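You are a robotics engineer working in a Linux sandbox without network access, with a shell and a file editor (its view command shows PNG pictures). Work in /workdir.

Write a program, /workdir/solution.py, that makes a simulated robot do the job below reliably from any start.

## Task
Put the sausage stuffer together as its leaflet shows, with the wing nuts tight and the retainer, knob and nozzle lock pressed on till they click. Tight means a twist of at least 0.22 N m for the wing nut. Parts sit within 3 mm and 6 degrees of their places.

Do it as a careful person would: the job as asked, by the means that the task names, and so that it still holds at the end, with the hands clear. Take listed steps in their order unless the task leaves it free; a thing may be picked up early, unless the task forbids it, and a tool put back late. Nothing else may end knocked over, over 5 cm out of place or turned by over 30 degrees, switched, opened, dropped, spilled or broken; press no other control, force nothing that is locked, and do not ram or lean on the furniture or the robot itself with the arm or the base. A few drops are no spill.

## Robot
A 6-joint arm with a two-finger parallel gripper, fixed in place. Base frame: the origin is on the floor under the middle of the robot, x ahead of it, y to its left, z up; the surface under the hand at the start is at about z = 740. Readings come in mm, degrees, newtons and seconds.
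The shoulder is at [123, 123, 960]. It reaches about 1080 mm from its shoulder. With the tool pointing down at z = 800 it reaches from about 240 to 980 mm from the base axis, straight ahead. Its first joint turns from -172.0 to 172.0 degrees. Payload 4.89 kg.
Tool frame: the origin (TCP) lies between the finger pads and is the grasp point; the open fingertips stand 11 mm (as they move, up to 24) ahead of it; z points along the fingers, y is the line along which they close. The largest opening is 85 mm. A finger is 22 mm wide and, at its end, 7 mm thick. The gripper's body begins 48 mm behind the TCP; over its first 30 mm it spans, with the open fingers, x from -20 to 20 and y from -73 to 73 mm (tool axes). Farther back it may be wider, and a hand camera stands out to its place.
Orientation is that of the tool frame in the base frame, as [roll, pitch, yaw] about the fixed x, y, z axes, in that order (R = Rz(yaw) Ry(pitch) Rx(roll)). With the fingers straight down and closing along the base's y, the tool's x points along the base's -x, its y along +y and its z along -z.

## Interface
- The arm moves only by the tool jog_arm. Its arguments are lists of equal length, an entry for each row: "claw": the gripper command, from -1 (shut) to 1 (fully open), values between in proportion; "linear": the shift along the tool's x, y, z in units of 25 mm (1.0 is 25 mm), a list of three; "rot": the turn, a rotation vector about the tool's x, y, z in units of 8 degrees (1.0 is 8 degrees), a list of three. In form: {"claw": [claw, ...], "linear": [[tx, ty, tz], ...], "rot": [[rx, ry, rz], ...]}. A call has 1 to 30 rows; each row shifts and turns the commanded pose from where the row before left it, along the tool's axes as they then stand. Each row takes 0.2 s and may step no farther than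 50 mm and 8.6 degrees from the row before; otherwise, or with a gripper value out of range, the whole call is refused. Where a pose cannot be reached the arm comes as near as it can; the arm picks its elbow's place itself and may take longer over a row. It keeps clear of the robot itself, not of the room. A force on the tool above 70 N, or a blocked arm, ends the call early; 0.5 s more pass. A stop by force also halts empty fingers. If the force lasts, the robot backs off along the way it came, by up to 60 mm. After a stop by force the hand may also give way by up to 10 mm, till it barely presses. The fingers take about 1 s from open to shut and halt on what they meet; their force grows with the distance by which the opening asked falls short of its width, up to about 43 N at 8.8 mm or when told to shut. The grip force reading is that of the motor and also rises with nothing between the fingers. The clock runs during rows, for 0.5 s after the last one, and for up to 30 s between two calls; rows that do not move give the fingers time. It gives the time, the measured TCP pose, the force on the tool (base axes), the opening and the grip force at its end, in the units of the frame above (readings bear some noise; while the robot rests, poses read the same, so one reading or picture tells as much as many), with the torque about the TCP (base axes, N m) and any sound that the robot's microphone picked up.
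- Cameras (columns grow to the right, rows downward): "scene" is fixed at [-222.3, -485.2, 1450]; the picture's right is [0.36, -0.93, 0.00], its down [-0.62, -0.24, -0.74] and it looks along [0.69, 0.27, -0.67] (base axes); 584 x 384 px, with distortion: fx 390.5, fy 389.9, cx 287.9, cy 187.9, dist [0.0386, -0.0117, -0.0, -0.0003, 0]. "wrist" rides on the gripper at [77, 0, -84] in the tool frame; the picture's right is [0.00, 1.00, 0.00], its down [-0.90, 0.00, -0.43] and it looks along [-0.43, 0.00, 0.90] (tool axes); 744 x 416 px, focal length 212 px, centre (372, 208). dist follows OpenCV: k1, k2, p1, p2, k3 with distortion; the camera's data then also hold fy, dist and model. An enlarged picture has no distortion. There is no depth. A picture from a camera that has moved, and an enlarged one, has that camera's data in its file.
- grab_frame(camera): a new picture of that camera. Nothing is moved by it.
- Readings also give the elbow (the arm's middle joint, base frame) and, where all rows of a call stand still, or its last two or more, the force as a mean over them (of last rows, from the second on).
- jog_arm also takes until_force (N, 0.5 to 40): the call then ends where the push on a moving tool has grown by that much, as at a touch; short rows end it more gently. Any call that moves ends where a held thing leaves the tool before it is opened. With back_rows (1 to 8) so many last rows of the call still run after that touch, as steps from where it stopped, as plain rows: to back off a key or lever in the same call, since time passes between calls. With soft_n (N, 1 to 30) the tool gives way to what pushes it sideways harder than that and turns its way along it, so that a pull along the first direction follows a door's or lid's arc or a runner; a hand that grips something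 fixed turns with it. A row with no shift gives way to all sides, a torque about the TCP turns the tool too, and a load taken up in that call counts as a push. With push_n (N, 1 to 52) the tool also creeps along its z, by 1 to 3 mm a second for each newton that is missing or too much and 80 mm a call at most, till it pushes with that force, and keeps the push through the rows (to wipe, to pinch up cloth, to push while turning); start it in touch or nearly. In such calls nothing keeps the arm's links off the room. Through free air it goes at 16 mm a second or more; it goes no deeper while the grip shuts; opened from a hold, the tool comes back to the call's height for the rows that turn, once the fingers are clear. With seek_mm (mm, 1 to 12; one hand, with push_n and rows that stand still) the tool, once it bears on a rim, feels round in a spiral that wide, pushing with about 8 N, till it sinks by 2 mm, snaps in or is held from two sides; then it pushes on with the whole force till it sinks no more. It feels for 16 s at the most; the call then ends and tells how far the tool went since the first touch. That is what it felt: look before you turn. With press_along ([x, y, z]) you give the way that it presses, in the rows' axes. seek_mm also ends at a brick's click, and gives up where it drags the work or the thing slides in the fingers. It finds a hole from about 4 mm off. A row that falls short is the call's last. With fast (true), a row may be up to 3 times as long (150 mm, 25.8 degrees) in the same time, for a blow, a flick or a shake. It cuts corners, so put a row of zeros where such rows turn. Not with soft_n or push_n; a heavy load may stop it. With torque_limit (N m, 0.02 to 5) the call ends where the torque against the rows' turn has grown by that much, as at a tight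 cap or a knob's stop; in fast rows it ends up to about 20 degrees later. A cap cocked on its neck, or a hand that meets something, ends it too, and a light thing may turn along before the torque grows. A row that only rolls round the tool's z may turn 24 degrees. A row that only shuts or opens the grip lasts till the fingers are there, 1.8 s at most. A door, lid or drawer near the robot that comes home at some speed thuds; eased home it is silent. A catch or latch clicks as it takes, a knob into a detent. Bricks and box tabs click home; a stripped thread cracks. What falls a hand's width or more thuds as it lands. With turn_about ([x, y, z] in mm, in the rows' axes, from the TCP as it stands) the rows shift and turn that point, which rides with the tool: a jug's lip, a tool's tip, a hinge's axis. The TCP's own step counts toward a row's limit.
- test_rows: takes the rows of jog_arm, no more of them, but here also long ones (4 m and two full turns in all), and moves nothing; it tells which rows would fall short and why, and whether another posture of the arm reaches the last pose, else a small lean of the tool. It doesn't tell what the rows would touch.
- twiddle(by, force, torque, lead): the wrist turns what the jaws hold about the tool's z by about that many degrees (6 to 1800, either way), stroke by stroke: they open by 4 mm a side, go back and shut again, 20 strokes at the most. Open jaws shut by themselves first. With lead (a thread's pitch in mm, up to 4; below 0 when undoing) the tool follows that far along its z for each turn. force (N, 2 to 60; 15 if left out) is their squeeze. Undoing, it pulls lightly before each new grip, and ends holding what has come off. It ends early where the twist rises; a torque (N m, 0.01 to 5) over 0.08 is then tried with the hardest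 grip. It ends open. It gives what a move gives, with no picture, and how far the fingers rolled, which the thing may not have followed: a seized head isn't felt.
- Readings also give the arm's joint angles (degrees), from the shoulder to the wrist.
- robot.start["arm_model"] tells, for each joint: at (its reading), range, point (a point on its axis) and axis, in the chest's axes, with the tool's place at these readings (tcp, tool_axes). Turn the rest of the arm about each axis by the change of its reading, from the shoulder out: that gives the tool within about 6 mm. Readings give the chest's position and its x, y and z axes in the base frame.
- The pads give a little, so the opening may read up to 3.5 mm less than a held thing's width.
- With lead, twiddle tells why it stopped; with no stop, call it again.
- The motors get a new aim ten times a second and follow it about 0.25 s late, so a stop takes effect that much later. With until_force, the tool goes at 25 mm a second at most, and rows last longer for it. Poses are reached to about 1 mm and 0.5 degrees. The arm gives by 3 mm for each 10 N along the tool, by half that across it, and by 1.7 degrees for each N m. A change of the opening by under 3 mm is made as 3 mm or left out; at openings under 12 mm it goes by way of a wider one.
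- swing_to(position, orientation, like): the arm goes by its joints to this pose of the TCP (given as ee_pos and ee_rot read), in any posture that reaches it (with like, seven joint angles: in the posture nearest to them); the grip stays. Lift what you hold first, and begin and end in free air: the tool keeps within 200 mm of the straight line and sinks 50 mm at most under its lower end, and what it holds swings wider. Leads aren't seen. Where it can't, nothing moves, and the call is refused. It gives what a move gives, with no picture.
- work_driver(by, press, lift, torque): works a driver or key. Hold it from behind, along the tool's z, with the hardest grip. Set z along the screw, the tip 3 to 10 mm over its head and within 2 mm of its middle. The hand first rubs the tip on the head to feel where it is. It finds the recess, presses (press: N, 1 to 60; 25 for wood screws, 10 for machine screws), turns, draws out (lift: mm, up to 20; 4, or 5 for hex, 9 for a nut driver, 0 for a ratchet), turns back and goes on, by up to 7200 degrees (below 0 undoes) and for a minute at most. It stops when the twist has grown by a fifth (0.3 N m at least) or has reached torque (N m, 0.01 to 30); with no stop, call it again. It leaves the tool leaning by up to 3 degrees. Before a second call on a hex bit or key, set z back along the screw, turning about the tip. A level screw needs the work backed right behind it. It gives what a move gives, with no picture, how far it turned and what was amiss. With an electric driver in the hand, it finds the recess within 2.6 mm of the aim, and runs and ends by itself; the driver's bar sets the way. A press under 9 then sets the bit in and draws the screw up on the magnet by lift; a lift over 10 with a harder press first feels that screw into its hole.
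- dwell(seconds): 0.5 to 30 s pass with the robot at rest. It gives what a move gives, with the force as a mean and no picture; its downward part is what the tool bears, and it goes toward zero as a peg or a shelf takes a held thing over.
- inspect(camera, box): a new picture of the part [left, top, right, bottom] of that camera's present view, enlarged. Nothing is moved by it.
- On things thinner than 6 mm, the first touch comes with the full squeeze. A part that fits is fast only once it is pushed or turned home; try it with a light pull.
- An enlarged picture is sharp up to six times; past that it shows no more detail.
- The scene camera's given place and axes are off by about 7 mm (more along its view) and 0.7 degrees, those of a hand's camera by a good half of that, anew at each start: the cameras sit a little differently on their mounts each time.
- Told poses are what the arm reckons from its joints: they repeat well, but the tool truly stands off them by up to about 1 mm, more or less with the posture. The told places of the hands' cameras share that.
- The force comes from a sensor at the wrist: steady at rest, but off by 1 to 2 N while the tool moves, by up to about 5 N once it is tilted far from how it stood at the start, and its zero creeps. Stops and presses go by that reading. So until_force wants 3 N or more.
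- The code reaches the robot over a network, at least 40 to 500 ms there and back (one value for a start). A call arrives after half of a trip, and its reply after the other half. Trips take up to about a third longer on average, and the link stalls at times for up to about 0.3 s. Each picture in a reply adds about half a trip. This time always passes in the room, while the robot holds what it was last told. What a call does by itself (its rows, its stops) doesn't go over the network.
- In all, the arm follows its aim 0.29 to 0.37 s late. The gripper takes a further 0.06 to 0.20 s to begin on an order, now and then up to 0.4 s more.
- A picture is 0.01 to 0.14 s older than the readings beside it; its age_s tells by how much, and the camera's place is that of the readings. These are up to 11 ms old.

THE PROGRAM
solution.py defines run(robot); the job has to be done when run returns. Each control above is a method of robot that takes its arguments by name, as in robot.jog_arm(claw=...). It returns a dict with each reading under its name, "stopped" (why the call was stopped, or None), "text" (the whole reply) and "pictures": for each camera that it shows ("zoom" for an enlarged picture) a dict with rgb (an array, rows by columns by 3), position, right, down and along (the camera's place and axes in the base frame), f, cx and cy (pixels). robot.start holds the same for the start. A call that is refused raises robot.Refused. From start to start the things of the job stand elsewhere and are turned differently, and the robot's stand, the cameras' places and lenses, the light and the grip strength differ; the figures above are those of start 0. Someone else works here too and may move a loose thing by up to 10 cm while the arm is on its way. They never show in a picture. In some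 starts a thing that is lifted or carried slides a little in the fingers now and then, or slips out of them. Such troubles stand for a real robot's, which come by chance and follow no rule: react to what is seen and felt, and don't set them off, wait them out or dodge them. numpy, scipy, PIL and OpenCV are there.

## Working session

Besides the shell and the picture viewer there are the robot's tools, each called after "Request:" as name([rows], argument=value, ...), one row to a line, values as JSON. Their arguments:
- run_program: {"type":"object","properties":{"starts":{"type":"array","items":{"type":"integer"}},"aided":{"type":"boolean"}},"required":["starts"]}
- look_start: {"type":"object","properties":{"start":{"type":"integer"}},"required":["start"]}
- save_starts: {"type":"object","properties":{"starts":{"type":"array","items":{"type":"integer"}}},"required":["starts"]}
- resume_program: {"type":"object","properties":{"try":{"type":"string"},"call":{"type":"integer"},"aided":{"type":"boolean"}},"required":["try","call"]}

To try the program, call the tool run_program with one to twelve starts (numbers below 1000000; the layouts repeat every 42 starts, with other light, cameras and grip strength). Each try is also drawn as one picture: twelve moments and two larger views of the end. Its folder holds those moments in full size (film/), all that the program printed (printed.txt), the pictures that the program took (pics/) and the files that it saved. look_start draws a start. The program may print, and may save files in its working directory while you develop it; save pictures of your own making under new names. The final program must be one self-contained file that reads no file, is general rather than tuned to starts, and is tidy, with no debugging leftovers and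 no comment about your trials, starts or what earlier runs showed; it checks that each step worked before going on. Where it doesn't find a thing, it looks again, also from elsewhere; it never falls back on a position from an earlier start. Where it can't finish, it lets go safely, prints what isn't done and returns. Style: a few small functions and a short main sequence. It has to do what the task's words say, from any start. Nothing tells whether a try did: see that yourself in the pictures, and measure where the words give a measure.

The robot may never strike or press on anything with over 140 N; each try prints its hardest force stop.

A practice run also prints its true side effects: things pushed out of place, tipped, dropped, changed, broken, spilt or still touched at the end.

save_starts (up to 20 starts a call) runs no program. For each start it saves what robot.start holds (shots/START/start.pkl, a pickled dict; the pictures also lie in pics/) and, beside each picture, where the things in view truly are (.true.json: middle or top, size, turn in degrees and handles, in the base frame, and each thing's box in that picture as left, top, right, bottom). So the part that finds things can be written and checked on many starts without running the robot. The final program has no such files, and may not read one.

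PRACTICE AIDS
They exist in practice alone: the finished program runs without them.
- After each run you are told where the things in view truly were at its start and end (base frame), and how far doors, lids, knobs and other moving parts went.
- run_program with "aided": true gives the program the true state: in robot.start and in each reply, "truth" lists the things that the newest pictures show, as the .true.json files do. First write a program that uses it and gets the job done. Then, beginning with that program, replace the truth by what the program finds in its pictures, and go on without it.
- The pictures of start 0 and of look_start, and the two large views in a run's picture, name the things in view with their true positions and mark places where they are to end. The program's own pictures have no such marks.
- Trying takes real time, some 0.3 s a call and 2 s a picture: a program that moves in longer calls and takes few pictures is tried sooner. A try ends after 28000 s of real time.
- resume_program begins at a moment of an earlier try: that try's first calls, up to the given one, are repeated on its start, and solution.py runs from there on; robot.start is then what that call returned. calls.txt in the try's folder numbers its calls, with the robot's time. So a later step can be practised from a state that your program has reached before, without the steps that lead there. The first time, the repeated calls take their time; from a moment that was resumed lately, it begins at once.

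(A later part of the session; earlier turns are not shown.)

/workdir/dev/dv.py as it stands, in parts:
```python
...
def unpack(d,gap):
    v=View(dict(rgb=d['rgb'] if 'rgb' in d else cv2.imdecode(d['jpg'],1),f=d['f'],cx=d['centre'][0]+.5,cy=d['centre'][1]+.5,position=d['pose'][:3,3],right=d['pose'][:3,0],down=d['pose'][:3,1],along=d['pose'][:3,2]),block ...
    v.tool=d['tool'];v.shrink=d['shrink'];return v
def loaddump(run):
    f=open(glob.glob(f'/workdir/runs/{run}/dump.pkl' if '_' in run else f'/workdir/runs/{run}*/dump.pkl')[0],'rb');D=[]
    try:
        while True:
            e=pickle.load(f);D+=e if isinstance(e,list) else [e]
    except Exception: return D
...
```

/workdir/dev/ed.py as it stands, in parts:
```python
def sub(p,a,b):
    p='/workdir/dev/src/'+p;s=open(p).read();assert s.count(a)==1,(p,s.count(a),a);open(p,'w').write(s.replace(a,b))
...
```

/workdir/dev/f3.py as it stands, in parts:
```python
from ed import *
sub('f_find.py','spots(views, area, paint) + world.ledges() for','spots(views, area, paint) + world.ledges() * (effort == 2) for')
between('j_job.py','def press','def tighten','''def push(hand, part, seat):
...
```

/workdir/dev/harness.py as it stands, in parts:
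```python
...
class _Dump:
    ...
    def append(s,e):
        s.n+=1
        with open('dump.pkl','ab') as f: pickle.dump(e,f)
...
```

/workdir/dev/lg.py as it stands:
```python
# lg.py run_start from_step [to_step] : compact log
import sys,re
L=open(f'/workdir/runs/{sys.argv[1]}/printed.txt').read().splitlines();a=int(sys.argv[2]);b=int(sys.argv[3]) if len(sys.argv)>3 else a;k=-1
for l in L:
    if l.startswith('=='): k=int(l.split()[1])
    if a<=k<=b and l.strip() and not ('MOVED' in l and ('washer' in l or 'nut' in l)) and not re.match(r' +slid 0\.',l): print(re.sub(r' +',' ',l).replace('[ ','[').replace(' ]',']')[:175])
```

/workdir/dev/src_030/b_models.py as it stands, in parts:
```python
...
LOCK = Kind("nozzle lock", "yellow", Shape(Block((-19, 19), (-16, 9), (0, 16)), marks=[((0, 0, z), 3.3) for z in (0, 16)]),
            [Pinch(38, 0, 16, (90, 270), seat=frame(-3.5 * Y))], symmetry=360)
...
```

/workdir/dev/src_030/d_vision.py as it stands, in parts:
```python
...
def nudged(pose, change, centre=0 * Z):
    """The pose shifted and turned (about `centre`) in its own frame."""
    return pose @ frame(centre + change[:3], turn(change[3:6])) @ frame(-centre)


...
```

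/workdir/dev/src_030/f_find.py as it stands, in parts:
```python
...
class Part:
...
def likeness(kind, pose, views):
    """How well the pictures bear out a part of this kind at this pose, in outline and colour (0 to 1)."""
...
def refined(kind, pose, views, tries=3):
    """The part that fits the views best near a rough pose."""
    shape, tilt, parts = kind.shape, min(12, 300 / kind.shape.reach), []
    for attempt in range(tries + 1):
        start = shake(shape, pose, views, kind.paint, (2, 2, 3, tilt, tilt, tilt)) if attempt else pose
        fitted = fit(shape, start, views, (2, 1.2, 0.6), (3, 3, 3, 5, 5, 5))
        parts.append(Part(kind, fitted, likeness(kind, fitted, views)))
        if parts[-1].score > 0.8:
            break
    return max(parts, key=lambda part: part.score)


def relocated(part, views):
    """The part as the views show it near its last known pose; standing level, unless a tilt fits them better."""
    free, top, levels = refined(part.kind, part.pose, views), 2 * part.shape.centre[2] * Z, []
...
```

```bash
cd /workdir/dev; cat src/b_models.py src/e_setup.py src/c_arm.py
```

```text
# ---------------------------------------------------------------- the kit
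# The base's frame lies on its plate between the posts: x to the right, y to the back, z up.

SIDES = (1, -1)
POST_X, PEG_X, PEG_Y, PITCH = 62, 82, -73, 1.25
CHAMFERS = dict(bevel=(0.4, 0.4), foot=(0.4, 0.4), mouth=0.7)
BASE = Shape(Block((-110, 110), (-105, 55), (-12.5, 0), 3),
             *[Tube(6.4, 0, 156.3, at=(s * POST_X, 0), bevel=(0.5, 0.5)) for s in SIDES],
             *[Tube(3.9, 156.3, 184.5, at=(s * POST_X, 0), bevel=(0.8, 0.8)) for s in SIDES],
             Tube(6.55, 0, 20.5, at=(-PEG_X, PEG_Y), bevel=(1.2, 1.2)),
             Tube(3.45, 0, 20.5, at=(PEG_X, PEG_Y), bevel=(1.2, 1.2)), step=3)
MAT = Shape(Block((-130, 130), (-165, 165), (-10, 0), 1), Block((-130, 130), (159, 165), (-10, 15), 1), step=6)
RAILS = Shape(*[Block((x - 9.5, x + 9.5), (-146, -84), (0, 8)) for x in (-86, 0)], step=50)
STANDS = Shape(*[Tube(8, 0, 8, at=(x, -126)) for x in (-91, -21)], Block((69, 101), (-112, -103), (0, 13)), step=50)
TABLE = Shape(Block((-900, 900), (-255, 600), (-60, 0)), step=1000)
LEAFLET = Shape(Block((-225, 225), (-10, 20), (-10, 305)), step=500)
LEAFLET_POSE = frame((0, 128, -15), turn(-25 * X))


class Pinch:
    """Two opposite faces of a part, `width` apart, that reach from `low` to `high` along z.

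    The fingers close along y, turned to one of the `headings`, and touch `skew` to either side of the z axis.
    These axes are the part's own unless `seat` gives others.
    """

    def __init__(self, width, low, high, headings=(0,), seat=np.eye(4), skew=0):
        self.width, self.low, self.high, self.headings, self.seat, self.skew = width, low, high, headings, seat, skew


def endwise(bottom, top, reach, at):
    """A pinch along a part's axis, on faces that reach either way along its x from the place `at`."""
    return Pinch(top - bottom, -reach, reach, (0, 180), frame([*at, (bottom + top) / 2], np.array([Y, Z, X]).T))


class Kind:
    """A kind of part, its origin in the middle of its underside.

    `symmetry` is the turn about z that leaves it the same (0 for a round part), `tilts` are the turns about x
    at which it commonly rests, and a `soft` part squashes in the fingers.
    """

    def __init__(self, name, paint, shape, pinches, symmetry=0, tilts=(0,), count=1, soft=False):
        self.name, self.paint, self.shape, self.pinches = name, paint, shape, pinches
        self.symmetry, self.tilts, self.count, self.soft = symmetry, tilts, count, soft

    def variants(self, pose):
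        """The poses at which the part would look the same."""
        if not self.symmetry:
            pose = pose @ spin(heading(pose[2, :2]))
        return [pose @ spin(angle) for angle in range(0, 360, self.symmetry or 15)]


def nozzle(name, radius, length, tilts):
    shape = Shape(Tube(15, 0, 3, radius - 2.1), Tube(radius, 3, length, radius - 2.1))
    return Kind(name, "grey", shape, [Pinch(2 * radius, 3, length)], tilts=tilts)


CUP = Kind("outlet cup", "grey", Shape(
    Tube(29.3, 0, 32), Tube(29.3, 32, 48, 26.8), Block((-18.7, 18.7), (-49.5, -20), (0, 31.5)),
    *[Block((s * 16, s * 18.7), (-58, -49.5), (0, 31.5)) for s in SIDES],
    *[Block((s * 11, s * 18.7), (-58, -54.5), (0, 31.5)) for s in SIDES],
    Tube(3, 31.5, 43, at=(0, -42), bevel=(0.7, 0.7)), marks=[((0, 0, 32), 10.9)]),
    [Pinch(58.6, 0, 48, range(0, 360, 15))], symmetry=360)
GASKET = Kind("gasket", "red", Shape(Tube(26, 0, 5, 17)), [Pinch(52, 0, 5)], soft=True)
PLUNGER = Kind("plunger", "grey", Shape(Tube(23, 0, 8), Tube(14, 8, 12.3), Tube(6, 12.3, 178, bevel=(1.3, 1.3))),
               [Pinch(12, 13, 176)], tilts=(0, 96))
SEAL = Kind("piston seal", "blue", Shape(Tube(23, 0, 6, 14.5)), [Pinch(46, 0, 6)], soft=True)
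RETAINER = Kind("retainer disc", "grey", Shape(Tube(22, 0, 11, 6.2, bevel=(1.7, 1.7), foot=(1.7, 1.7))),
                [Pinch(44, 1.7, 9.3)], tilts=(0, 24))
BARREL = Kind("barrel", "mirror", Shape(Tube(26, 0, 120, 23.4, mouth=0.9)), [Pinch(52, 0, 120)], tilts=(0, 90))
HEAD = Kind("cross head", "red", Shape(Block((-78, 78), (-24, 24), (0, 12)), marks=[
    ((0, 0, 12), 10.1), *[((s * POST_X, 0, 12), 4.6) for s in SIDES]]), [Pinch(48, 0, 12)], symmetry=180)
BUSH = Kind("guide bush", "yellow", Shape(Tube(9.55, 0, 10, 6.4), Tube(15, 10, 21, 6.4, **CHAMFERS)),
            [Pinch(30, 10, 21)], tilts=range(0, 181, 30))
WASHER = Kind("washer", "grey", Shape(Tube(12, 0, 3, 4.4, **CHAMFERS), step=1), [Pinch(24, 0, 3)], count=2)
WINGS = Pinch(5, -10, 10, seat=frame(17 * Z, turn(90 * Y)))
NUT = Kind("wing nut", "grey", Shape(Tube(8.5, 0, 11.5, 4.4, mouth=0.7), *[
    Block((s * 6.2, s * 18.7), (-2.5, 2.5), (3.8, 20.4), 1.6) for s in SIDES], step=1),
    [WINGS, Pinch(38, 4, 20, (-18, -13, -9, 0, 9, 13, 18), spin(90), skew=1), endwise(0, 20.4, 10, (0, 0)),
     endwise(0, 11.5, 4, (0, 6.5)), endwise(3.8, 20.4, 4, (13.5, 0))],
    symmetry=180, tilts=(0, 90), count=2)
KNOB = Kind("palm knob", "grey", Shape(Tube(12.75, 0, 19), Tube(21, 19, 37, bevel=(7, 6))), [Pinch(42, 19, 31)],
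            tilts=(0, 65, 90))
STEEL = nozzle("steel nozzle", 8.3, 75, (85, 100))
LOCK = Kind("nozzle lock", "yellow", Shape(Block((-19, 19), (-16, 9), (0, 16)), marks=[((0, 0, z), 3.3) for z in (0, 16)]),
            [Pinch(38, 0, 16, (90, 270), seat=frame(-3.5 * Y))], symmetry=360)
WIDE = nozzle("wide nozzle", 9.5, 85, (0, 94))
THIN = nozzle("thin nozzle", 6.2, 65, (0, 98))
KINDS = (CUP, GASKET, PLUNGER, SEAL, RETAINER, BARREL, HEAD, BUSH, WASHER, NUT, KNOB, STEEL, LOCK, WIDE, THIN)
LEDGES = {CUP: [(0, 0, 38), (0, 0, 52)], HEAD: [(x, 0, 19) for x in (-48, 0, 48)]}
SLIGHT, REVERSIBLE = (GASKET, SEAL, WASHER, NUT), (GASKET, SEAL, RETAINER, BARREL, HEAD, WASHER, LOCK)


# ---------------------------------------------------------------- the gripper, in the tool's frame

CAMERA_MOUNT = frame((77, 0, -84.2), turn(90 * Z) @ turn(-25.5 * X))


def fingertip(gap):
    """How far the fingertips stand ahead of the TCP at this opening."""
    return np.sqrt(57.15 ** 2 - (gap / 2 - 5.2) ** 2) - 32.7


def finger_shape(gap):
    """The fingers as they block the hand camera's view."""
    tip, inner = fingertip(gap), gap / 2
    pads = [Block((-12, 12), (s * (inner - 0.5), s * (inner + 8)), (tip - 38, tip + 1)) for s in SIDES]
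    backs = [Block((-9, 9), (s * (inner + 6), s * (inner + 15)), (tip - 40, tip - 5)) for s in SIDES]
    links = [Block((-18, 18), (s * inner, s * 75), (-90, tip - 36)) for s in SIDES]
    return Shape(*pads, *backs, *links, Block((-21, 21), (-45, 45), (-90, -46)), step=50)


def balls(xs, ys, zs, radius):
    centres = lattice(xs, ys, zs)
    return np.c_[centres, np.full(len(centres), radius)]


def tip_balls(gap):
    """Balls (centre, radius) along the edges of the fingertips."""
    return balls((-9.5, -3, 3, 9.5), np.outer(SIDES, (gap / 2 + 1.5, gap / 2 + 5.5)).ravel(), [fingertip(gap) - 1.5], 1.5)


@functools.cache
def hand_balls(gap):
    """Balls (centre, radius) that fill the hand at this opening, with some room to spare round its body."""
    tip, inner = fingertip(gap), gap / 2
    knuckle, joint = np.array([inner + 7.5, tip - 43.5]), np.array([inner + 25.5, tip - 50.5])
    bars = np.vstack([np.linspace(knuckle, (13, -88), 4), np.linspace(joint, (55 + gap / 12, -65 - 0.28 * gap), 4)])
    half = np.vstack([
        balls((-7.5, -2.5, 2.5, 7.5), [inner + 3.5], tip - np.linspace(3.5, 34, 6), 3.5),
        balls((-3.5, 3.5), [inner + 9.5], tip - np.linspace(10.5, 34, 4), 4.5),
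        *[balls((-11, 0, 11), [y], [z], 9.5) for y, z in bars],
        balls((-10, 10), [7], [-57], 12), balls([0], [20], [-80], 26), balls([-45], [7], (-92, -105, -118), 15),
        balls([82], [8], (-99, -104), 20), balls([52], [0], [-119], 14), balls([0], [0], range(-125, -240, -25), 42)])
    return np.vstack([tip_balls(gap), half, half * [1, -1, 1, 1]])


# ---------------------------------------------------------------- looking

def tool_axes(toward, tilt=0.0):
    """Fingers down with the camera facing the heading `toward`, then swung that way by `tilt`."""
    return turn(toward * Z) @ turn((180 - tilt) * Y)


def viewpoint(target, toward, pitch, distance, tilt=None):
    """Tool pose whose camera sees the target along the heading `toward`, `pitch` away from straight down."""
    axes = tool_axes(toward, pitch - 15 if tilt is None else tilt)
    return frame(target - distance * tool_axes(toward, pitch)[:, 2] - axes @ CAMERA_MOUNT[:3, 3], axes)


class Eye:
    """The hand camera."""

    def __init__(self, arm):
        self.arm, self.mount = arm, CAMERA_MOUNT
        picture = arm.robot.grab_frame(camera="wrist")["pictures"]["wrist"]
        self.f, self.size = picture["f"], np.array(picture["rgb"].shape[1::-1])

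    def shoot(self, target, radius, blockers=()):
        """A picture that is enlarged to hold a ball of this radius round the target."""
        local = carry(inverse(self.arm.pose @ self.mount), target)
        zoom = np.clip(self.size[1] / 2 / (self.f * radius * norm(local) / local[2] ** 2), 1.05, 6)
        half = self.size / 2 / zoom
        middle = np.clip(self.size / 2 + self.f * local[:2] / local[2], half, self.size - half)
        reply = self.arm.robot.inspect(camera="wrist", box=np.r_[middle - half, middle + half].tolist())
        SPY(self, reply)  #dev
        blockers = [(finger_shape(self.arm.gap), self.arm.pose), *blockers]
        return View(reply["pictures"]["zoom"], self.arm.pose, self.mount, blockers, norm(local))

    def calibrate(self, base, views):
        """Find the base's pose and the camera's seat on the hand together. Returns the base's pose."""
        drift, spread = np.zeros(12), (20, 20, 2, 0.02, 0.02, 10, 10, 10, 10, 1, 1, 1)
        for reach in (None, 4, 3, 2, 2, 1.5, 1.5, 1.5):
            rows = [edge_equations(view, BASE, base, view.visible(BASE, base), reach) if reach else
                    shift_equations(view, BASE, base) for view in views]
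            change = solve(np.vstack(rows), drift, spread)
            base, self.mount, drift = nudged(base, change, BASE.centre), nudged(self.mount, change[6:]), drift + change
            for view in views:
                view.pose = view.tool @ self.mount
        return base


def red_plate(view):
    """Rough pose of the base from the largest red patch of its size, or None."""
    red, green, blue = np.moveaxis(view.fine / 256 + 4, 2, 0)
    mask = ((red > 1.65 * green) & (red > 1.65 * blue) & (green < 1.35 * blue)).astype("u1")
    mask = cv2.morphologyEx(mask, cv2.MORPH_CLOSE, np.ones((7, 7), "u1"))
    mask = cv2.morphologyEx(mask, cv2.MORPH_OPEN, np.ones((9, 9), "u1"))
    outlines = cv2.findContours(mask, cv2.RETR_EXTERNAL, cv2.CHAIN_APPROX_NONE)[0]
    for outline in sorted(outlines, key=cv2.contourArea, reverse=True):
        corners = cv2.boxPoints(cv2.minAreaRect(view.on_level(outline[:, 0], PLATE_TOP - 3)[:, :2].astype("f4")))
        short, long = sorted([corners[1] - corners[0], corners[2] - corners[1]], key=norm)
        if 130 < norm(short) < 200 and 195 < norm(long) < 270:
            middle = corners.mean(0)
            back = heading(short * np.sign(short @ middle))
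            return frame([*middle, PLATE_TOP], turn((back - 90) * Z)) @ frame(25 * Y)
    return None


# ---------------------------------------------------------------- the arm

class Chain:
    """Kinematics of the arm in its elbow-up posture, with the lengths taken from the arm model."""

    def __init__(self, start):
        model = start["arm_model"]
        points = np.array(model["point"]) + start["chest position"]
        side = np.array(model["axis"][1])
        flat = points - np.outer(points @ side, side)
        self.root, self.offset = points[0], (points[5] - points[0]) @ side
        self.upper, self.fore = norm(flat[3] - flat[1]), norm(flat[4] - flat[3])
        wrist = points[5] + np.array(model["axis"][5]) * ((points[6] - points[5]) @ model["axis"][5])
        self.link = norm(wrist - points[5])
        self.tool = norm(np.add(model["tcp"], start["chest position"]) - wrist)
        self.limits = np.delete(np.array(model["range"], float), 2, axis=0)

    def joints(self, pose):
        """Joint angles that reach the pose, or None."""
        x_axis, z_axis = pose[:3, 0], pose[:3, 2]
        wrist = pose[:3, 3] - self.tool * z_axis - self.root
        square = wrist[0] ** 2 + wrist[1] ** 2 - self.offset ** 2
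        if square < 100 ** 2:
            return None
        base = heading(wrist) - heading([np.sqrt(square), self.offset])
        out, side = turn(base * Z).T[:2]
        link = unit(np.cross(z_axis, side))
        ahead, up = np.sqrt(square) - self.link * link @ out, wrist[2] - self.link * link[2]
        cosine = (ahead ** 2 + up ** 2 - self.upper ** 2 - self.fore ** 2) / (2 * self.upper * self.fore)
        if abs(cosine) > 1:
            return None
        bend = np.arccos(cosine)
        shoulder = heading([up, ahead]) - heading([self.upper + self.fore * cosine, self.fore * np.sin(bend)])
        elbow = np.degrees(bend)
        return np.array([base, shoulder, elbow, shoulder + elbow - heading([link @ out, -link[2]]),
                         90 + heading([z_axis @ np.cross(side, link), -z_axis @ side]),
                         heading([-link @ x_axis, -np.cross(z_axis, link) @ x_axis])])

    def links(self, joints):
        """The tool's pose, and the places of the shoulder, the elbow and the three wrist joints."""
        base, shoulder, elbow, pitch, yaw, roll = joints
        axes = turn(base * Z)
        elbow_at = self.root + axes @ turn(shoulder * Y) @ (self.upper * Z)
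        first = elbow_at + axes @ turn((shoulder + elbow) * Y) @ (self.fore * Z)
        second = first + self.offset * axes[:, 1]
        axes = axes @ turn((shoulder + elbow - pitch) * Y)
        third = second + self.link * axes[:, 0]
        axes = axes @ turn((90 - yaw) * X) @ turn(180 * Y) @ turn(roll * Z)
        return frame(third + self.tool * axes[:, 2], axes), np.array([self.root, elbow_at, first, second, third])


class Arm:
    """Moves the tool through poses.

    `aim` is the pose last commanded, `load` the part held at `hold`, and `clicked` whether something has snapped home.
    """

    def __init__(self, robot):
        self.robot, self.chain, self.claw = robot, Chain(robot.start), 1.0
        self.load, self.hold, self.clicked = None, None, False
        self.note(robot.start)
        self.aim = self.pose

    def note(self, reading):
        self.reading, self.gap = reading, reading["finger_gap"]
        self.pose = frame(reading["ee_pos"], Rotation.from_euler("xyz", reading["ee_rot"], degrees=True).as_matrix())
        self.joints = np.delete(reading["joint angles"], 2)
        self.clicked |= "snap" in str(reading.get("heard"))
        if self.load:
            self.load.pose = self.pose @ self.hold
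            if "left the tool" in (reading["stopped"] or ""):
                self.aim = self.pose
                raise Lost(self.unload(), "slipped out of the fingers")
        return reading

    def unload(self):
        """Take note that the part is held no longer. Returns the part."""
        part, self.load = self.load, None
        part.shape = part.kind.shape
        return part

    @staticmethod
    def steps(start, poses, stride, swing=8.0):
        """Rows (shift, turn) that lead straight from pose to pose."""
        rows = []
        for end in poses:
            shift, rotation = end[:3, 3] - start[:3, 3], twist(inverse(start) @ end)
            count = int(np.ceil(max(norm(shift) / stride, norm(rotation) / swing, 0.1)))
            rows += [((start[:3, :3] @ turn(rotation * i / count)).T @ shift / count, rotation / count)
                     for i in range(count)]
            start = end
        return rows

    def arguments(self, rows):
        return dict(claw=[self.claw] * len(rows), linear=[(shift / 25).tolist() for shift, _ in rows],
                    rot=[(rotation / 8).tolist() for _, rotation in rows])

    def follow(self, poses, stride=48.0, pause=0, **options):
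        """Go through the poses, then stand for `pause` rows. Returns the last reading."""
        rows = self.steps(self.aim, poses, stride) + [(0 * Z, 0 * Z)] * pause
        for first in range(0, len(rows), 30):
            self.note(self.robot.jog_arm(**self.arguments(rows[first:first + 30]), **options))
            if self.reading["stopped"]:
                break
        self.aim = poses[-1] if poses else self.aim
        miss = inverse(self.aim) @ self.pose
        if self.reading["stopped"] or norm(miss[:3, 3]) > 3 or norm(twist(miss)) > 1.5:
            self.aim = self.pose
        return self.reading

    def shift(self, offset, **options):
        """Move by the offset from where the tool really is."""
        self.aim = frame(self.pose[:3, 3], self.aim[:3, :3])
        return self.follow([frame(offset) @ self.aim], **options)

    def settle(self, place, point=0 * Z):
        """Bring a point that rides with the tool as near to the place as the arm's small steps allow."""
        for tolerance in (0.3, 0.4, 0.5, 0.6):
            miss = place - carry(self.pose, point)
            if norm(miss * [1, 1, 0.7]) > tolerance:
                self.shift(miss, pause=2)

    def roll(self, angle, swing=23.0, **options):
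        """Turn the tool about its own z."""
        self.aim = self.aim @ spin(angle)
        self.note(self.robot.jog_arm(**self.arguments(self.steps(np.eye(4), [spin(angle / 2), spin(angle)], 1, swing)), **options))
        self.aim = self.pose if self.reading["stopped"] else frame(self.pose[:3, 3], self.aim[:3, :3])
        return self.reading

    def can_follow(self, poses):
        """Whether the robot itself sees no bar to going through the poses."""
        keep = np.unique(np.linspace(0, len(poses) - 1, min(len(poses), 30)).round().astype(int))
        rows = self.steps(self.aim, [poses[i] for i in keep], 1e4, 360)
        return "would fall short" not in self.robot.test_rows(**self.arguments(rows))

    def sweep(self, start, end):
        """Poses on the way from start to end with all joints turning evenly."""
        a, b = self.chain.joints(start), self.chain.joints(end)
        count = int(np.ceil(max(norm(end[:3, 3] - start[:3, 3]) / 40, np.abs(b - a).max() / 7, 1)))
        while True:
            poses = [self.chain.links(a + (b - a) * (i + 1) / count)[0] for i in range(count)]
            if len(self.steps(start, poses, 48)) == count:
                return poses
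            count += 1

    def open_to(self, *gaps):
        """Bring the fingers to each of these openings in turn."""
        claws, still = np.clip(np.array(gaps) / 42.6 - 1, -1, 1).tolist(), [[0, 0, 0]] * len(gaps)
        self.claw = claws[-1]
        return self.note(self.robot.jog_arm(claw=claws, linear=still, rot=still))

    def grip(self, width):
        """Shut on a thing of this width, in small steps so as not to flick it away."""
        return self.open_to(*[gap for gap in width + np.array([6.5, 3, -0.5, -4]) if gap > 12], width - 10)
```

```bash
cd /workdir/dev; cat src/d_vision.py; cat off.py t33.py da.py ed.py harness.py x_steps.py
```

```text
# ---------------------------------------------------------------- pictures

class View:
    """One picture, the pose of its camera, and what stands in the way of that camera.

    Masks and coarse matching work on a copy that is shrunk to suit things at `distance`.
    """

    def __init__(self, picture, tool=None, mount=None, blockers=(), distance=1e4):
        self.rgb, self.blockers, self.tool = picture["rgb"], list(blockers), tool
        self.shrink = min(1.0, 1.8 * distance / picture["f"])
        self.fine = cv2.GaussianBlur(self.rgb.astype("u2") * 256, (0, 0), 0.8)
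        self.f, self.centre = picture["f"], np.array([picture["cx"], picture["cy"]]) - 0.5
        self.size = np.array(self.rgb.shape[1::-1])
        axes = Rotation.from_matrix(np.array([picture["right"], picture["down"], picture["along"]]).T).as_matrix()
        self.pose, self.station = frame(picture["position"], axes), tuple(np.round(picture["position"]))
        if tool is not None:
            # The camera's axes are told more finely than the tool's.
            self.tool = frame(tool[:3, 3], axes @ CAMERA_MOUNT[:3, :3].T)
            self.pose = self.tool @ mount

    @property
    def small(self):
        shrunk = cv2.resize(self.rgb.astype("f4"), None, fx=self.shrink, fy=self.shrink, interpolation=cv2.INTER_AREA)
        return cv2.GaussianBlur(shrunk, (0, 0), 0.8)

    def paints(self):
        """A mask for each colour of the kit."""
        red, green, blue = np.log(np.moveaxis(self.small, 2, 0) + 4)
        greenness, warmth = green - (red + blue) / 2, red - blue
        masks = {"red": (warmth > 0.45) & (greenness < -0.1), "yellow": (warmth > 0.45) & (greenness > 0.1),
                 "blue": warmth < -0.5, "grey": (np.abs(warmth) < 0.45) & (np.abs(greenness - 0.02) < 0.11)}
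        return {paint: mask.astype("u1") for paint, mask in masks.items()} | {"mirror": np.ones(red.shape, "u1")}

    def grain(self):
        """The way the edges run near each pixel, as vectors of twice their angle, up to 100 long."""
        level = np.log(self.small + 20)
        dx, dy = (cv2.Sobel(level, cv2.CV_32F, k, 1 - k) / 8 for k in (1, 0))
        field = np.dstack([(dx * dx - dy * dy).mean(2), (2 * dx * dy).mean(2)])
        field = cv2.GaussianBlur(field / (norm(field)[..., None] + 0.015 ** 2), (0, 0), 1.6)
        return np.round(100 * field / np.maximum(norm(field)[..., None], 0.6)).astype("i1")

    def busy(self):
        """A mask of the pixels near sharp edges; shadows are too soft to count."""
        level = np.log(self.small + 20)
        return cv2.dilate((norm(level - cv2.GaussianBlur(level, (0, 0), 2)) > 0.065).astype("u1"), np.ones((7, 7), "u1"))

    def unexplained(self):
        """A mask of the pixels that no known thing accounts for."""
        return np.ones_like(self.busy)

    def pixels(self, local):
        return self.f * local[..., :2] / np.maximum(local[..., 2:], 1e-3) + self.centre

    def locate(self, points):
        return self.pixels(carry(inverse(self.pose), points))

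    def frames(self, pixels, margin=3):
        return ((pixels > margin) & (pixels < self.size - 1 - margin)).all(-1)

    def on_level(self, pixels, height):
        """Where the pixels' rays meet a level plane."""
        flat = (np.asarray(pixels, float) - self.centre) / self.f
        rays = np.concatenate([flat, np.ones_like(flat[..., :1])], -1) @ self.pose[:3, :3].T
        return self.pose[:3, 3] + rays * (height - self.pose[2, 3]) / np.minimum(rays[..., 2:], -1e-3)

    def sample(self, pixels):
        return cv2.remap(self.fine, pixels.astype("f4"), None, cv2.INTER_LINEAR, borderMode=cv2.BORDER_REPLICATE) / np.float32(256)

    def values(self, mask, points):
        """The mask's values at those of the points that lie in the picture, and 0 at the others."""
        return cv2.remap(mask, (self.shrink * self.locate(points))[None].clip(-9, 9e3).astype("f4"), None, cv2.INTER_NEAREST)[0]

    def gather(self, field, local, pivot, changes):
        """A field's values at points in the camera's frame, after each small shift and turn about `pivot`."""
        axes = self.pose[:3, None, :3]
        motions = np.vstack([np.broadcast_to(axes, (3, *local.shape)), np.radians(np.cross(axes, local - pivot))])
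        rates = (motions[..., :2] - motions[..., 2:] * local[:, :2] / local[:, 2:]) * self.f / local[:, 2:]
        pixels = changes.astype("f4") @ rates.reshape(6, -1).astype("f4") + self.pixels(local).ravel().astype("f4")
        pixels *= self.shrink
        return cv2.remap(field, pixels.reshape(len(changes), -1, 2), None, cv2.INTER_NEAREST).reshape(len(changes), -1)

    def match(self, shape, pose, changes, paint=None):
        """How well the shape fits the picture's edges and colours after each of the changes (up to 1)."""
        into, toward = inverse(self.pose) @ pose, unit(carry(inverse(pose), self.pose[:3, 3]) - shape.centre)
        local, _, normals = self.project(shape, pose, shape.facing(tuple(np.round(4 * toward))))
        doubled = np.c_[normals[:, 0] ** 2 - normals[:, 1] ** 2, 2 * normals[:, 0] * normals[:, 1]].astype("f4")
        pivot = carry(into, shape.centre)
        score = self.gather(self.grain, local, pivot, changes) @ doubled.ravel() / (100 * len(local))
        if paint:
            score *= np.minimum(1, 0.3 + self.gather(self.paints[paint], carry(into, shape.core[:24]), pivot, changes).mean(1))
        return score

    def discount(self, shape, pose, filled=True):
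        """Account for a known thing, or just for its outline."""
        for solid in shape.solids:
            pixels = self.shrink * self.locate(carry(pose, solid.edges(6)[:, :3]))
            hull = cv2.convexHull(pixels.clip(-1e4, 1e4).astype("i4"))
            cv2.polylines(self.unexplained, [hull], True, 0, 19)
            if filled:
                cv2.fillConvexPoly(self.unexplained, hull, 0)

    def visible(self, shape, pose):
        """Indices of the shape's edge samples that this view would show."""
        eye = carry(inverse(pose), self.pose[:3, 3])
        points, tangents = shape.outline(eye)
        crosswise = np.abs((unit(eye - points) * tangents).sum(1)) < 0.95
        keep = np.flatnonzero(crosswise & self.frames(self.locate(carry(pose, points))))
        keep = keep[~shape.hides(points[keep], eye)]
        for other, place in self.blockers:
            into = inverse(place) @ pose
            keep = keep[~other.hides(carry(into, points[keep]), carry(into, eye))]
        return keep

    def project(self, shape, pose, pick):
        """Edge samples in the camera's frame, their pixels, and their normals in the picture."""
        into = inverse(self.pose) @ pose
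        points, tangents = shape.outline(inverse(into)[:3, 3], pick)
        local, tangents = carry(into, points), tangents @ into[:3, :3].T
        along = unit(tangents[:, :2] - local[:, :2] * tangents[:, 2:] / local[:, 2:])
        return local, self.pixels(local), along[:, ::-1] * [-1, 1]

    def search(self, pixels, normals, reach):
        """Offset along each normal to the likeliest edge within about `reach` pixels, and its strength (0 to 1)."""
        steps = np.arange(-np.ceil(reach) - 2, np.ceil(reach) + 3)
        lines = pixels[:, None] + steps[:, None] * normals[:, None]
        along = normals[:, None, ::-1] * [-1, 1]
        profile = sum(self.sample(lines + k * along) for k in (-1.5, 0, 1.5)) / 3
        slope = norm(profile[:, 2:] - profile[:, :-2]) / 2
        before, peak, after = slope[:, :-2], slope[:, 1:-1], slope[:, 2:]
        strength = peak ** 2 / (peak + 1.5 + 0.02 * norm(profile[:, 2:-2])) ** 2 * ((peak >= before) & (peak > after))
        offset = steps[2:-2] + np.clip(0.5 * (after - before) / np.maximum(2 * peak - before - after, 1e-6), -1, 1)
        best = np.arange(len(pixels)), (strength * np.exp(-(offset / reach) ** 2)).argmax(1)
        return offset[best], strength[best]


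def equations(view, shape, pose, local, normals, offsets):
    """How small shifts and turns of the shape and of the camera, each in its own frame, move edges by `offsets`."""
    pull = view.f / local[:, 2:] * np.c_[normals, -(normals * local[:, :2]).sum(1) / local[:, 2]]
    into = inverse(pose) @ view.pose
    own, lever = pull @ into[:3, :3].T, carry(into, local) - shape.centre
    return np.c_[own, np.radians(np.cross(lever, own)), -pull, -np.radians(np.cross(local, pull)), offsets]


def edge_equations(view, shape, pose, pick, reach):
    """Weighted equations that take the picked edge samples to the edges found within `reach` pixels."""
    local, pixels, normals = view.project(shape, pose, pick)
    offsets, strength = view.search(pixels, normals, reach)
    weights = np.sqrt(strength / (1 + (2.5 * offsets / reach) ** 2))
    return equations(view, shape, pose, local, normals, offsets) * weights[:, None]


def shift_equations(view, shape, pose):
    """Equations that take the shape to where this view alone shows it, up to 16 mm away."""
    shifts = lattice(range(-16, 17), range(-16, 17), range(-9, 10, 3)) @ view.pose[:3, :3].T
    seen = fit(shape, best_match(shape, [pose], np.hstack([shifts, 0 * shifts]), [view])[1], [view], (2, 1))
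    pick = view.visible(shape, pose)
    local, pixels, normals = view.project(shape, pose, pick)
    return equations(view, shape, pose, local, normals, ((view.project(shape, seen, pick)[1] - pixels) * normals).sum(1))


def nudged(pose, change, centre=0 * Z):
    """The pose shifted and turned (about `centre`) in its own frame."""
    return pose @ frame(centre + change[:3], turn(change[3:6])) @ frame(-centre)


def solve(rows, drift, spread):
    """Least-squares change, held by a prior of width `spread` from which the estimate is `drift` away."""
    a, b, stiffness = rows[:, :len(spread)], rows[:, -1], 1 / np.square(spread)
    return np.linalg.solve(a.T @ a + np.diag(stiffness), a.T @ b - stiffness * drift)


def fit(shape, pose, views, reaches=(3, 2, 1, 0.6, 0.4), spread=(3, 3, 3, 8, 8, 8)):
    """Bring the shape's edges onto those in the pictures; `reaches` are the search widths in mm."""
    drift = np.zeros(6)
    for reach in reaches:
        picks = [(view, view.visible(shape, pose)) for view in views]
        for _ in range(2):
            rows = [edge_equations(view, shape, pose, pick, max(1.5, reach * view.f / norm(view.pose[:3, 3] - pose[:3, 3])))
                    for view, pick in picks if len(pick)]
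            if not rows:
                return pose
            change = solve(np.vstack(rows), drift, spread)
            pose, drift = nudged(pose, change, shape.centre), drift + change
    return pose


def agreement(shape, pose, views):
    """The share (0 to 1) of the shape's visible edges that the pictures bear out, each camera's aim being a little off."""
    marks = [np.zeros(20)]
    for view in views:
        pick = view.visible(shape, pose)
        if len(pick):
            local, pixels, normals = view.project(shape, pose, pick)
            reach, slack, tries = max(1.2, 0.5 * view.f / local[:, 2].mean()), 0.003 * view.f, []
            for width in (reach + slack, reach, 0):
                offset, strength = view.search(pixels, normals, reach)
                tries.append(np.minimum(strength / 0.4, 1) * (np.abs(offset) < reach))
                if width:
                    offset, strength = view.search(pixels, normals, width)
                    pixels = pixels + solve(np.c_[normals, offset] * strength[:, None], 0, (slack, slack))
            marks.append(max(tries, key=np.sum))
    return np.concatenate(marks).mean()


def best_match(shape, poses, changes, views, paint=None):
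    """The best score and pose that come of making one of the changes (in the base frame) to one of the poses."""
    scores = np.array([sum(view.match(shape, pose, changes, paint) for view in views) for pose in poses]) / len(views)
    which, how = np.unravel_index(scores.argmax(), scores.shape)
    back = poses[which][:3, :3].T
    return scores.max(), nudged(poses[which], np.r_[back @ changes[how, :3], back @ changes[how, 3:]], shape.centre)


def shake(shape, pose, views, paint, spread):
    """Improve a rough pose by ever smaller random changes."""
    for scale in (1, 0.8, 0.6, 0.45, 0.3, 0.2):
        changes = np.vstack([np.zeros(6), RANDOM.normal(size=(1500, 6)) * spread * scale])
        pose = best_match(shape, [pose], changes, views, paint)[1]
    return pose

exec(open('/workdir/dev/load.py').read())
RESUME=None;CACHE=eval(open('/workdir/dev/cache.txt').read());exec(open('/workdir/dev/harness.py').read())
class FakeRobot:
    Refused=KeyError
    def __init__(s,i): s.start=pickle.load(open(f'/workdir/shots/{i}/start.pkl','rb'))
    def grab_frame(s,camera): return s.start
def offline(i): return resumed(FakeRobot(i))[0]
exec(open('/workdir/dev/off.py').read())
exec(open('/workdir/dev/dv.py').read().split("if __name__")[0].split('\n',1)[1])
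RESUME=pickle.load(open('/workdir/runs/027_start4/state10.pkl','rb'))
job=offline(4);D=loaddump('027_start4');w=job.world
tag,name,P,gap,vs=D[85]
nut=min(w.loose(NUT),key=lambda p:norm(p.centre-D[80][2][:3,3]));nut.pose=P
job.arm.aim=job.arm.pose=vs[-1]['tool'];job.arm.gap=85
print('base',w.base[:3,3],'nut',P[:3,3],'aim',job.arm.aim[:3,3],job.arm.chain.joints(job.arm.aim))
pl,direct=job.plan(nut,STEPS[10]);print(direct,pl.cost,pl.width,pl.pick[:3,3],angle_between(pl.pick[:3,2],-Z),job.arm.chain.joints(pl.pick))
h=job.pilot.above(raised(pl.pick,40));print('hover',h[:3,3],job.pilot.posture(h),job.arm.chain.joints(h))
s=job.pilot.above(job.arm.aim);print(s[:3,3]);r=job.pilot.route(s,h);print(r is None)
print(job.arm.chain.limits)
# all views of chosen dump entries: da.py run idx,idx [size] [0=no overlay]
exec(open('/workdir/dev/dv.py').read().split("if __name__")[0])
D=loaddump(sys.argv[1]);ims=[];lab=[];size=int(sys.argv[3]) if len(sys.argv)>3 else 370
for k in map(int,sys.argv[2].split(',')):
    tag,name,P,gap,vs=D[k]
    for d in vs:
        v=unpack(d,gap);ims.append(crop(v,KIND[name].shape,P,size,len(sys.argv)<5,.7));lab.append(f'{k} {tag} {name} {agreement(KIND[name].shape,P,[v]):.2f}')
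sheet(ims,min(len(ims),1480//size),labels=lab)
def sub(p,a,b):
    p='/workdir/dev/src/'+p;s=open(p).read();assert s.count(a)==1,(p,s.count(a),a);open(p,'w').write(s.replace(a,b))
def between(p,a,b,new):
    p='/workdir/dev/src/'+p;s=open(p).read();i=s.index(a);j=s.index(b,i) if b else len(s);open(p,'w').write(s[:i]+new+s[j:])
import pickle, time, traceback
np.set_printoptions(suppress=True,linewidth=200,precision=2)
KIND={k.name:k for k in KINDS}
def cached(robot):
    if RESUME: return RESUME
    return CACHE.get(str(np.round(robot.start['pictures']['scene']['position']).astype(int).tolist()))
def from_cache(robot, world, eye):
    C=cached(robot);eye.mount=np.array(C['mount']);base=np.array(C['base'])
    world.stand_base(base);world.mats={1:np.array(C['mats'][0]),-1:np.array(C['mats'][1])};world.fixtures+=[(MAT,world.mats[1]),(MAT,world.mats[-1]),(STANDS,world.mats[1]),(RAILS,world.mats[-1])]
    world.parts=[Part(KIND[n],np.array(P)) for n,P in C['parts']]
    return base
class _Dump:
    n=0
    def append(s,e):
        s.n+=1
        with open('dump.pkl','ab') as f: pickle.dump(e,f)
DUMP=_Dump()
def LOG(*a): print(*a,flush=True)
def pack(v): return dict(jpg=cv2.imencode('.jpg',v.rgb,[cv2.IMWRITE_JPEG_QUALITY,97,cv2.IMWRITE_JPEG_SAMPLING_FACTOR,cv2.IMWRITE_JPEG_SAMPLING_FACTOR_444])[1],f=v.f,centre=v.centre,pose=v.pose,tool=v.tool,shrink=v.shrink)
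def delta(a,b,tool,shape):
    R=tool[:3,:3]; return np.r_[R.T@(carry(b,shape.centre)-carry(a,shape.centre)), R.T@np.degrees(np.cross(a[:3,2],b[:3,2]))].round(1)
def SEEN(tag,hand,part,seen,views):
    LOG(f'  #{DUMP.n} {tag} {part.kind.name} {seen.score:.2f} moved',(seen.centre-part.centre).round(1),'tilt',round(angle_between(seen.pose[:3,2],Z),1),'at',carry(inverse(hand.world.fixtures[0][1]),seen.pose[:3,3]).round(1),TRUE(hand,seen))
    DUMP.append((tag,part.kind.name,seen.pose,hand.arm.gap,[pack(v) for v in views]))
def WATCH(hand,part,view,seen,scores):
    T=hand.arm.pose
    LOG(f'  #{DUMP.n} watch',scores.round(2),delta(T@hand.sight,T@seen,T,part.shape),'gap',hand.arm.gap,hand.arm.reading['finger_force'],TRUE(hand,part))
    DUMP.append(('watch',part.kind.name,T@seen,hand.arm.gap,[pack(view)]))
_last={}
def SPY(eye,reply):
    eye.last=reply
    for u in reply.get('truth',[]):
        n=u['name'];c=np.array(u['centre']);old=_last.setdefault(n,[])
        if all(norm(c-o)>4 for o in old):
            if len(old)>=(KIND[n].count if n in KIND else 1) and n!=CURRENT[0]: LOG('  !! MOVED',n,old[-1],c,'tilt',u['tilt'],'t',eye.arm.reading['time'],'hand',eye.arm.pose[:3,3].round())
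            old.append(c)
CURRENT=[None]
def dump(): pass

def save_state(job,k):
    r=lambda P:np.round(P,6).tolist();w=job.world
    pickle.dump(dict(step=k,time=job.arm.reading['time'],claw=job.arm.claw,base=r(w.base),mount=r(job.hand.eye.mount),mats=[r(w.mats[1]),r(w.mats[-1])],load=(w.parts.index(job.arm.load),r(job.arm.hold)) if job.arm.load else None,parts=[(p.kind.name,r(p.pose)) for p in w.parts],fitted=[w.parts.index(p) for p in w.fitted]),open(f'state{k}.pkl','wb'))
def resumed(robot):
    job=Job(robot);from_cache(robot,job.world,job.hand.eye);C=cached(robot)
    job.world.fitted=[job.world.parts[i] for i in C.get('fitted',[])];job.arm.claw=C.get('claw',1.)
    if C.get('load'): job.arm.load=job.world.parts[C['load'][0]];job.arm.hold=np.array(C['load'][1])
    global JOB;JOB=job
    return job,C.get('step',0)
def TRUE(hand,part):
    T=[u for u in hand.eye.last.get('truth',[]) if u['name']==part.kind.name]
    if not T: return 'unseen'
    u=min(T,key=lambda u:norm(np.array(u['centre'])-part.centre))
    return f"TRUE-est {(np.array(u['centre'])-part.centre).round(1)} tilt {u['tilt']}/{angle_between(part.pose[:3,2],Z):.0f}"
def run(robot):
    cv2.setNumThreads(1)
    global JOB
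    first=0
    try:
        if RESUME: job,first=resumed(robot)
        else:
            JOB=job=Job(robot);job.prepare()
            LOG('missing',[k.name for k in job.world.missing()])
        for k in range(first,17):
            CURRENT[0]=STEPS[k].kind.name
            save_state(job,k);LOG('==',k,STEPS[k].kind.name,job.arm.reading['time'],'cpu',round(time.process_time()));job.install(STEPS[k])
        save_state(job,17);LOG('ALL DONE',job.arm.reading['time'],'cpu',round(time.process_time()))
        job.withdraw()
    except Exception: traceback.print_exc()
    LOG('\n'*3+' '*3000)
```

```bash
cd /workdir/dev; export OMP_NUM_THREADS=1; grep -n "lock" ../runs/030_start4/printed.txt | head -30; python3 da.py 030_start4 162 490; cat dv.py | head -40
```

```text
18:  found 0 nozzle lock 0.85 [307. -37.   3.] 0
416:== 14 nozzle lock 2403.3 cpu 169
418:  #162 locate nozzle lock 0.88 moved [-1.  -0.5  0.6] tilt 0.0 at [304.6 -37.   -5.4] unseen
420:  #163 confirm nozzle lock 0.80 moved [0.4 0.4 0.3] tilt 0.2 at [304.  -37.   -5.7] unseen
496:Trying again: the nozzle lock does not go in.
499:  #186 locate nozzle lock 0.89 moved [-0.2  0.4  0.4] tilt 0.0 at [305.8 -36.3  -5.6] unseen
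501:  #187 confirm nozzle lock 0.80 moved [0.2 0.4 0.6] tilt 0.2 at [305.4 -36.4  -5.5] unseen
577:Trying again: the nozzle lock does not go in.
580:  #210 locate nozzle lock 0.89 moved [-0.8 -0.3  0.7] tilt 0.0 at [306.9 -35.6  -5.2] unseen
582:  #211 confirm nozzle lock 0.80 moved [0.2 0.4 0.3] tilt 0.2 at [306.5 -35.7  -5.8] unseen
660:Trying again: the nozzle lock does not go in.
663:  #235 locate nozzle lock 0.89 moved [1.3 1.2 0.6] tilt 0.0 at [304.2 -34.6  -5.3] unseen
665:  #236 confirm nozzle lock 0.80 moved [0.4 0.6 0.2] tilt 0.1 at [303.6 -34.8  -5.8] unseen
743:Trying again: the nozzle lock does not go in.
746:  #260 locate nozzle lock 0.89 moved [ 0.1 -0.2  0.7] tilt 0.0 at [304.9 -33.2  -5.3] unseen
748:  #261 confirm nozzle lock 0.80 moved [0.3 0.4 0.3] tilt 0.2 at [304.4 -33.3  -5.7] unseen
824:Trying again: the nozzle lock does not go in.
827:  #284 locate nozzle lock 0.89 moved [-0.7  0.1  0.6] tilt 0.0 at [305.7 -33.6  -5.3] unseen
829:  #285 confirm nozzle lock 0.80 moved [0.7 0.6 0.3] tilt 0.2 at [304.8 -33.6  -5.7] unseen
905:Trying again: the nozzle lock does not go in.
908:  #308 locate nozzle lock 0.89 moved [-0.9 -0.2  0.9] tilt 0.0 at [306.9 -32.9  -5.1] unseen
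910:  #309 confirm nozzle lock 0.80 moved [0.7 0.6 0.3] tilt 0.2 at [306.  -32.8  -5.7] unseen
988:Trying again: the nozzle lock does not go in.
991:  #333 locate nozzle lock 0.88 moved [0.3 0.6 0.5] tilt 0.0 at [306.7 -32.3  -5.5] unseen
993:  #334 confirm nozzle lock 0.80 moved [0.5 0.4 0.3] tilt 0.2 at [306.1 -32.2  -5.7] unseen
1073:Trying again: the nozzle lock does not go in.
1076:  #359 locate nozzle lock 0.89 moved [-0.1  0.4 -3.6] tilt 0.0 at [305.9 -31.1  -5.5] unseen
1078:  #360 confirm nozzle lock 0.80 moved [0.4 0.4 0.1] tilt 0.2 at [305.4 -31.1  -5.9] unseen
1154:Trying again: the nozzle lock does not go in.
1157:  #383 locate nozzle lock 0.89 moved [-0.4  0.2  0.4] tilt 0.0 at [307.5 -30.2  -5.6] unseen
exec(open('/workdir/dev/load.py').read())
KIND={k.name:k for k in KINDS}
def unpack(d,gap):
    v=View(dict(rgb=d['rgb'] if 'rgb' in d else cv2.imdecode(d['jpg'],1),f=d['f'],cx=d['centre'][0]+.5,cy=d['centre'][1]+.5,position=d['pose'][:3,3],right=d['pose'][:3,0],down=d['pose'][:3,1],along=d['pose'][:3,2]),blockers=[(finger_shape(gap),d['tool'])])
    v.tool=d['tool'];v.shrink=d['shrink'];return v
def loaddump(run):
    f=open(glob.glob(f'/workdir/runs/{run}/dump.pkl' if '_' in run else f'/workdir/runs/{run}*/dump.pkl')[0],'rb');D=[]
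    try:
        while True:
            e=pickle.load(f);D+=e if isinstance(e,list) else [e]
    except Exception: return D
if __name__=='__main__':
    D=loaddump(sys.argv[1]);ims=[];lab=[]
    for k,(tag,name,P,gap,vs) in enumerate(D):
        if any(all(w in f'{tag} {name} #{k}#' for w in a.split('+')) for a in sys.argv[2:]):
            for d in vs:
                v=unpack(d,gap);im=draw(v,[(KIND[name].shape if name in KIND else BASE,P)]);ims.append(cv2.resize(im[::-1,::-1],None,fx=.66,fy=.66,interpolation=cv2.INTER_AREA));lab.append(f'{k} {tag} {name}')
    sheet(ims,3,labels=lab)
```

View /workdir/dev/m.png

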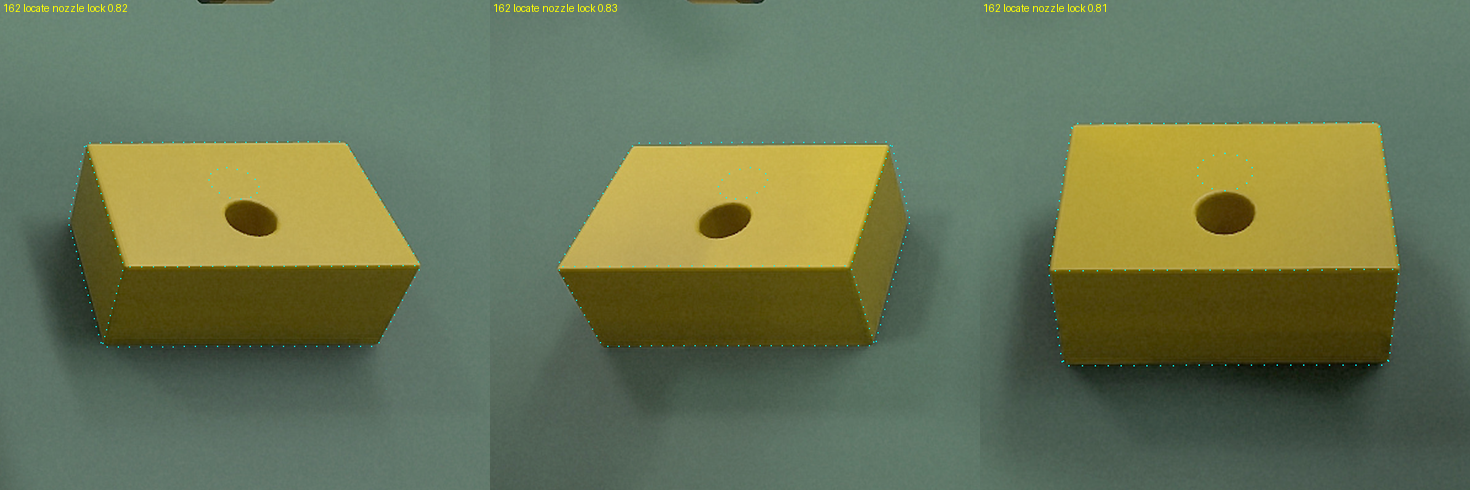

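```bash
cd /workdir/dev; export OMP_NUM_THREADS=1; cat > f4.py <<'EOF'
from ed import *
sub('f_find.py','''            break
    return max(parts, key=lambda part: part.score)


def relocated''','''            break
    best = max(parts, key=lambda part: part.score)
    if kind is LOCK:
        # Turned half round, it differs only in the place of its hole.
        turned = nudged(best.pose, np.r_[0 * Z, 180 * Z], shape.centre)
        parts.append(Part(kind, turned, likeness(kind, turned, views)))
    return max(parts, key=lambda part: part.score)


def relocated''')
EOF
python3 f4.py; cat load.py; cat > t36.py <<'EOF'
exec(open('/workdir/dev/dv.py').read().split("if __name__")[0])
import glob
for run in sorted(glob.glob('/workdir/runs/030_*'))+sorted(glob.glob('/workdir/runs/027_*')):
    run=run.split('/')[-1];D=loaddump(run);n=0
    for k,(tag,name,P,gap,vs) in enumerate(D):
        if name=='nozzle lock' and tag in('locate','confirm') and n<4:
            n+=1;V=[unpack(d,gap) for d in vs];T=nudged(P,np.r_[0*Z,180*Z],LOCK.shape.centre)
            print(run,k,tag,round(likeness(LOCK,P,V),2),round(likeness(LOCK,T,V),2))
EOF
python3 t36.py; python3 lg.py 030_start12 140 150 | cut -c1-220; python3 da.py 030_start12 146 490
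```

```text
import glob,pickle,sys,json,time
from PIL import Image,ImageDraw
for _p in sorted(glob.glob('/workdir/dev/src/*.py')): exec(compile(open(_p).read(),_p,'exec'))
np.set_printoptions(suppress=True,linewidth=200,precision=2)
def draw(view,items,gamma=0.7,scale=1):
    im=(255*(view.rgb/255.)**gamma).astype('u1')
    if scale!=1: im=cv2.resize(im,None,fx=scale,fy=scale,interpolation=cv2.INTER_CUBIC)
    for shape,pose in items:
        k=view.visible(shape,pose)
        if len(k):
            for u,v in ((view.project(shape,pose,k)[1]+.5)*scale).astype(int): im[v:v+1+(scale>1),u:u+1+(scale>1)]=(0,255,255)
    return im
def crop(view,shape,pose,size=300,show=True,pad=.6):
    im=draw(view,[(shape,pose)] if show else [],scale=2);uv=view.locate(carry(pose,shape.skin))*2;c=(uv.min(0)+uv.max(0))/2;r=min((uv.max(0)-uv.min(0)).max()*pad,800)
    return Image.fromarray(im).crop((c[0]-r,c[1]-r,c[0]+r,c[1]+r)).resize((size,size),Image.LANCZOS).rotate(180)
def sheet(ims,cols,out='/workdir/dev/m.png',labels=None):
    ims=[Image.fromarray(i) if isinstance(i,np.ndarray) else i for i in ims]
    w=max(i.width for i in ims);h=max(i.height for i in ims);S=Image.new('RGB',(cols*w,h*((len(ims)+cols-1)//cols)))
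    for k,im in enumerate(ims):
        S.paste(im,(k%cols*w,k//cols*h))
        if labels: ImageDraw.Draw(S).text((k%cols*w+3,k//cols*h+2),str(labels[k]),fill=(255,255,0))
    S.save(out)
030_start10 161 locate 0.96 0.89
030_start10 162 confirm 0.88 0.81
030_start10 166 locate 0.93 0.86
030_start15 114 locate 0.95 0.88
030_start15 115 confirm 0.88 0.81
030_start15 119 locate 0.95 0.88
030_start15 120 locate 0.93 0.86
030_start17 129 locate 0.96 0.89
030_start17 130 confirm 0.88 0.82
030_start17 134 locate 0.93 0.86
030_start18 139 locate 0.96 0.89
030_start18 140 confirm 0.88 0.81
030_start18 144 locate 0.94 0.87
030_start2 134 locate 0.93 0.86
030_start2 135 confirm 0.88 0.81
030_start2 139 locate 0.95 0.87
030_start2 140 locate 0.96 0.88
030_start4 162 locate 0.88 0.96
030_start4 163 confirm 0.8 0.88
030_start4 186 locate 0.88 0.96
030_start4 187 confirm 0.8 0.88
030_start6 137 locate 0.95 0.88
030_start6 138 confirm 0.88 0.82
030_start6 142 locate 0.94 0.88
030_start7 128 locate 0.96 0.88
030_start7 129 confirm 0.88 0.82
030_start7 133 locate 0.96 0.88
030_start7 134 confirm 0.88 0.81
030_start9 143 locate 0.95 0.88
030_start9 144 confirm 0.88 0.81
030_start9 148 locate 0.94 0.87
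027_start1 142 locate 0.96 0.9
027_start1 143 confirm 0.88 0.81
027_start1 148 locate 0.94 0.87
027_start1 149 locate 0.94 0.85
027_start11 145 locate 0.94 0.87
027_start11 146 confirm 0.88 0.81
027_start11 151 locate 0.91 0.84
027_start11 152 locate 0.94 0.87
027_start13 130 locate 0.94 0.87
027_start13 131 confirm 0.88 0.81
027_start13 135 locate 0.94 0.88
027_start13 136 locate 0.95 0.88
027_start3 124 locate 0.96 0.89
027_start3 125 confirm 0.88 0.82
027_start3 133 locate 0.96 0.89
027_start3 134 confirm 0.88 0.82
027_start8 163 locate 0.95 0.88
027_start8 164 confirm 0.88 0.82
027_start8 175 locate 0.95 0.88
027_start8 176 confirm 0.88 0.83
```

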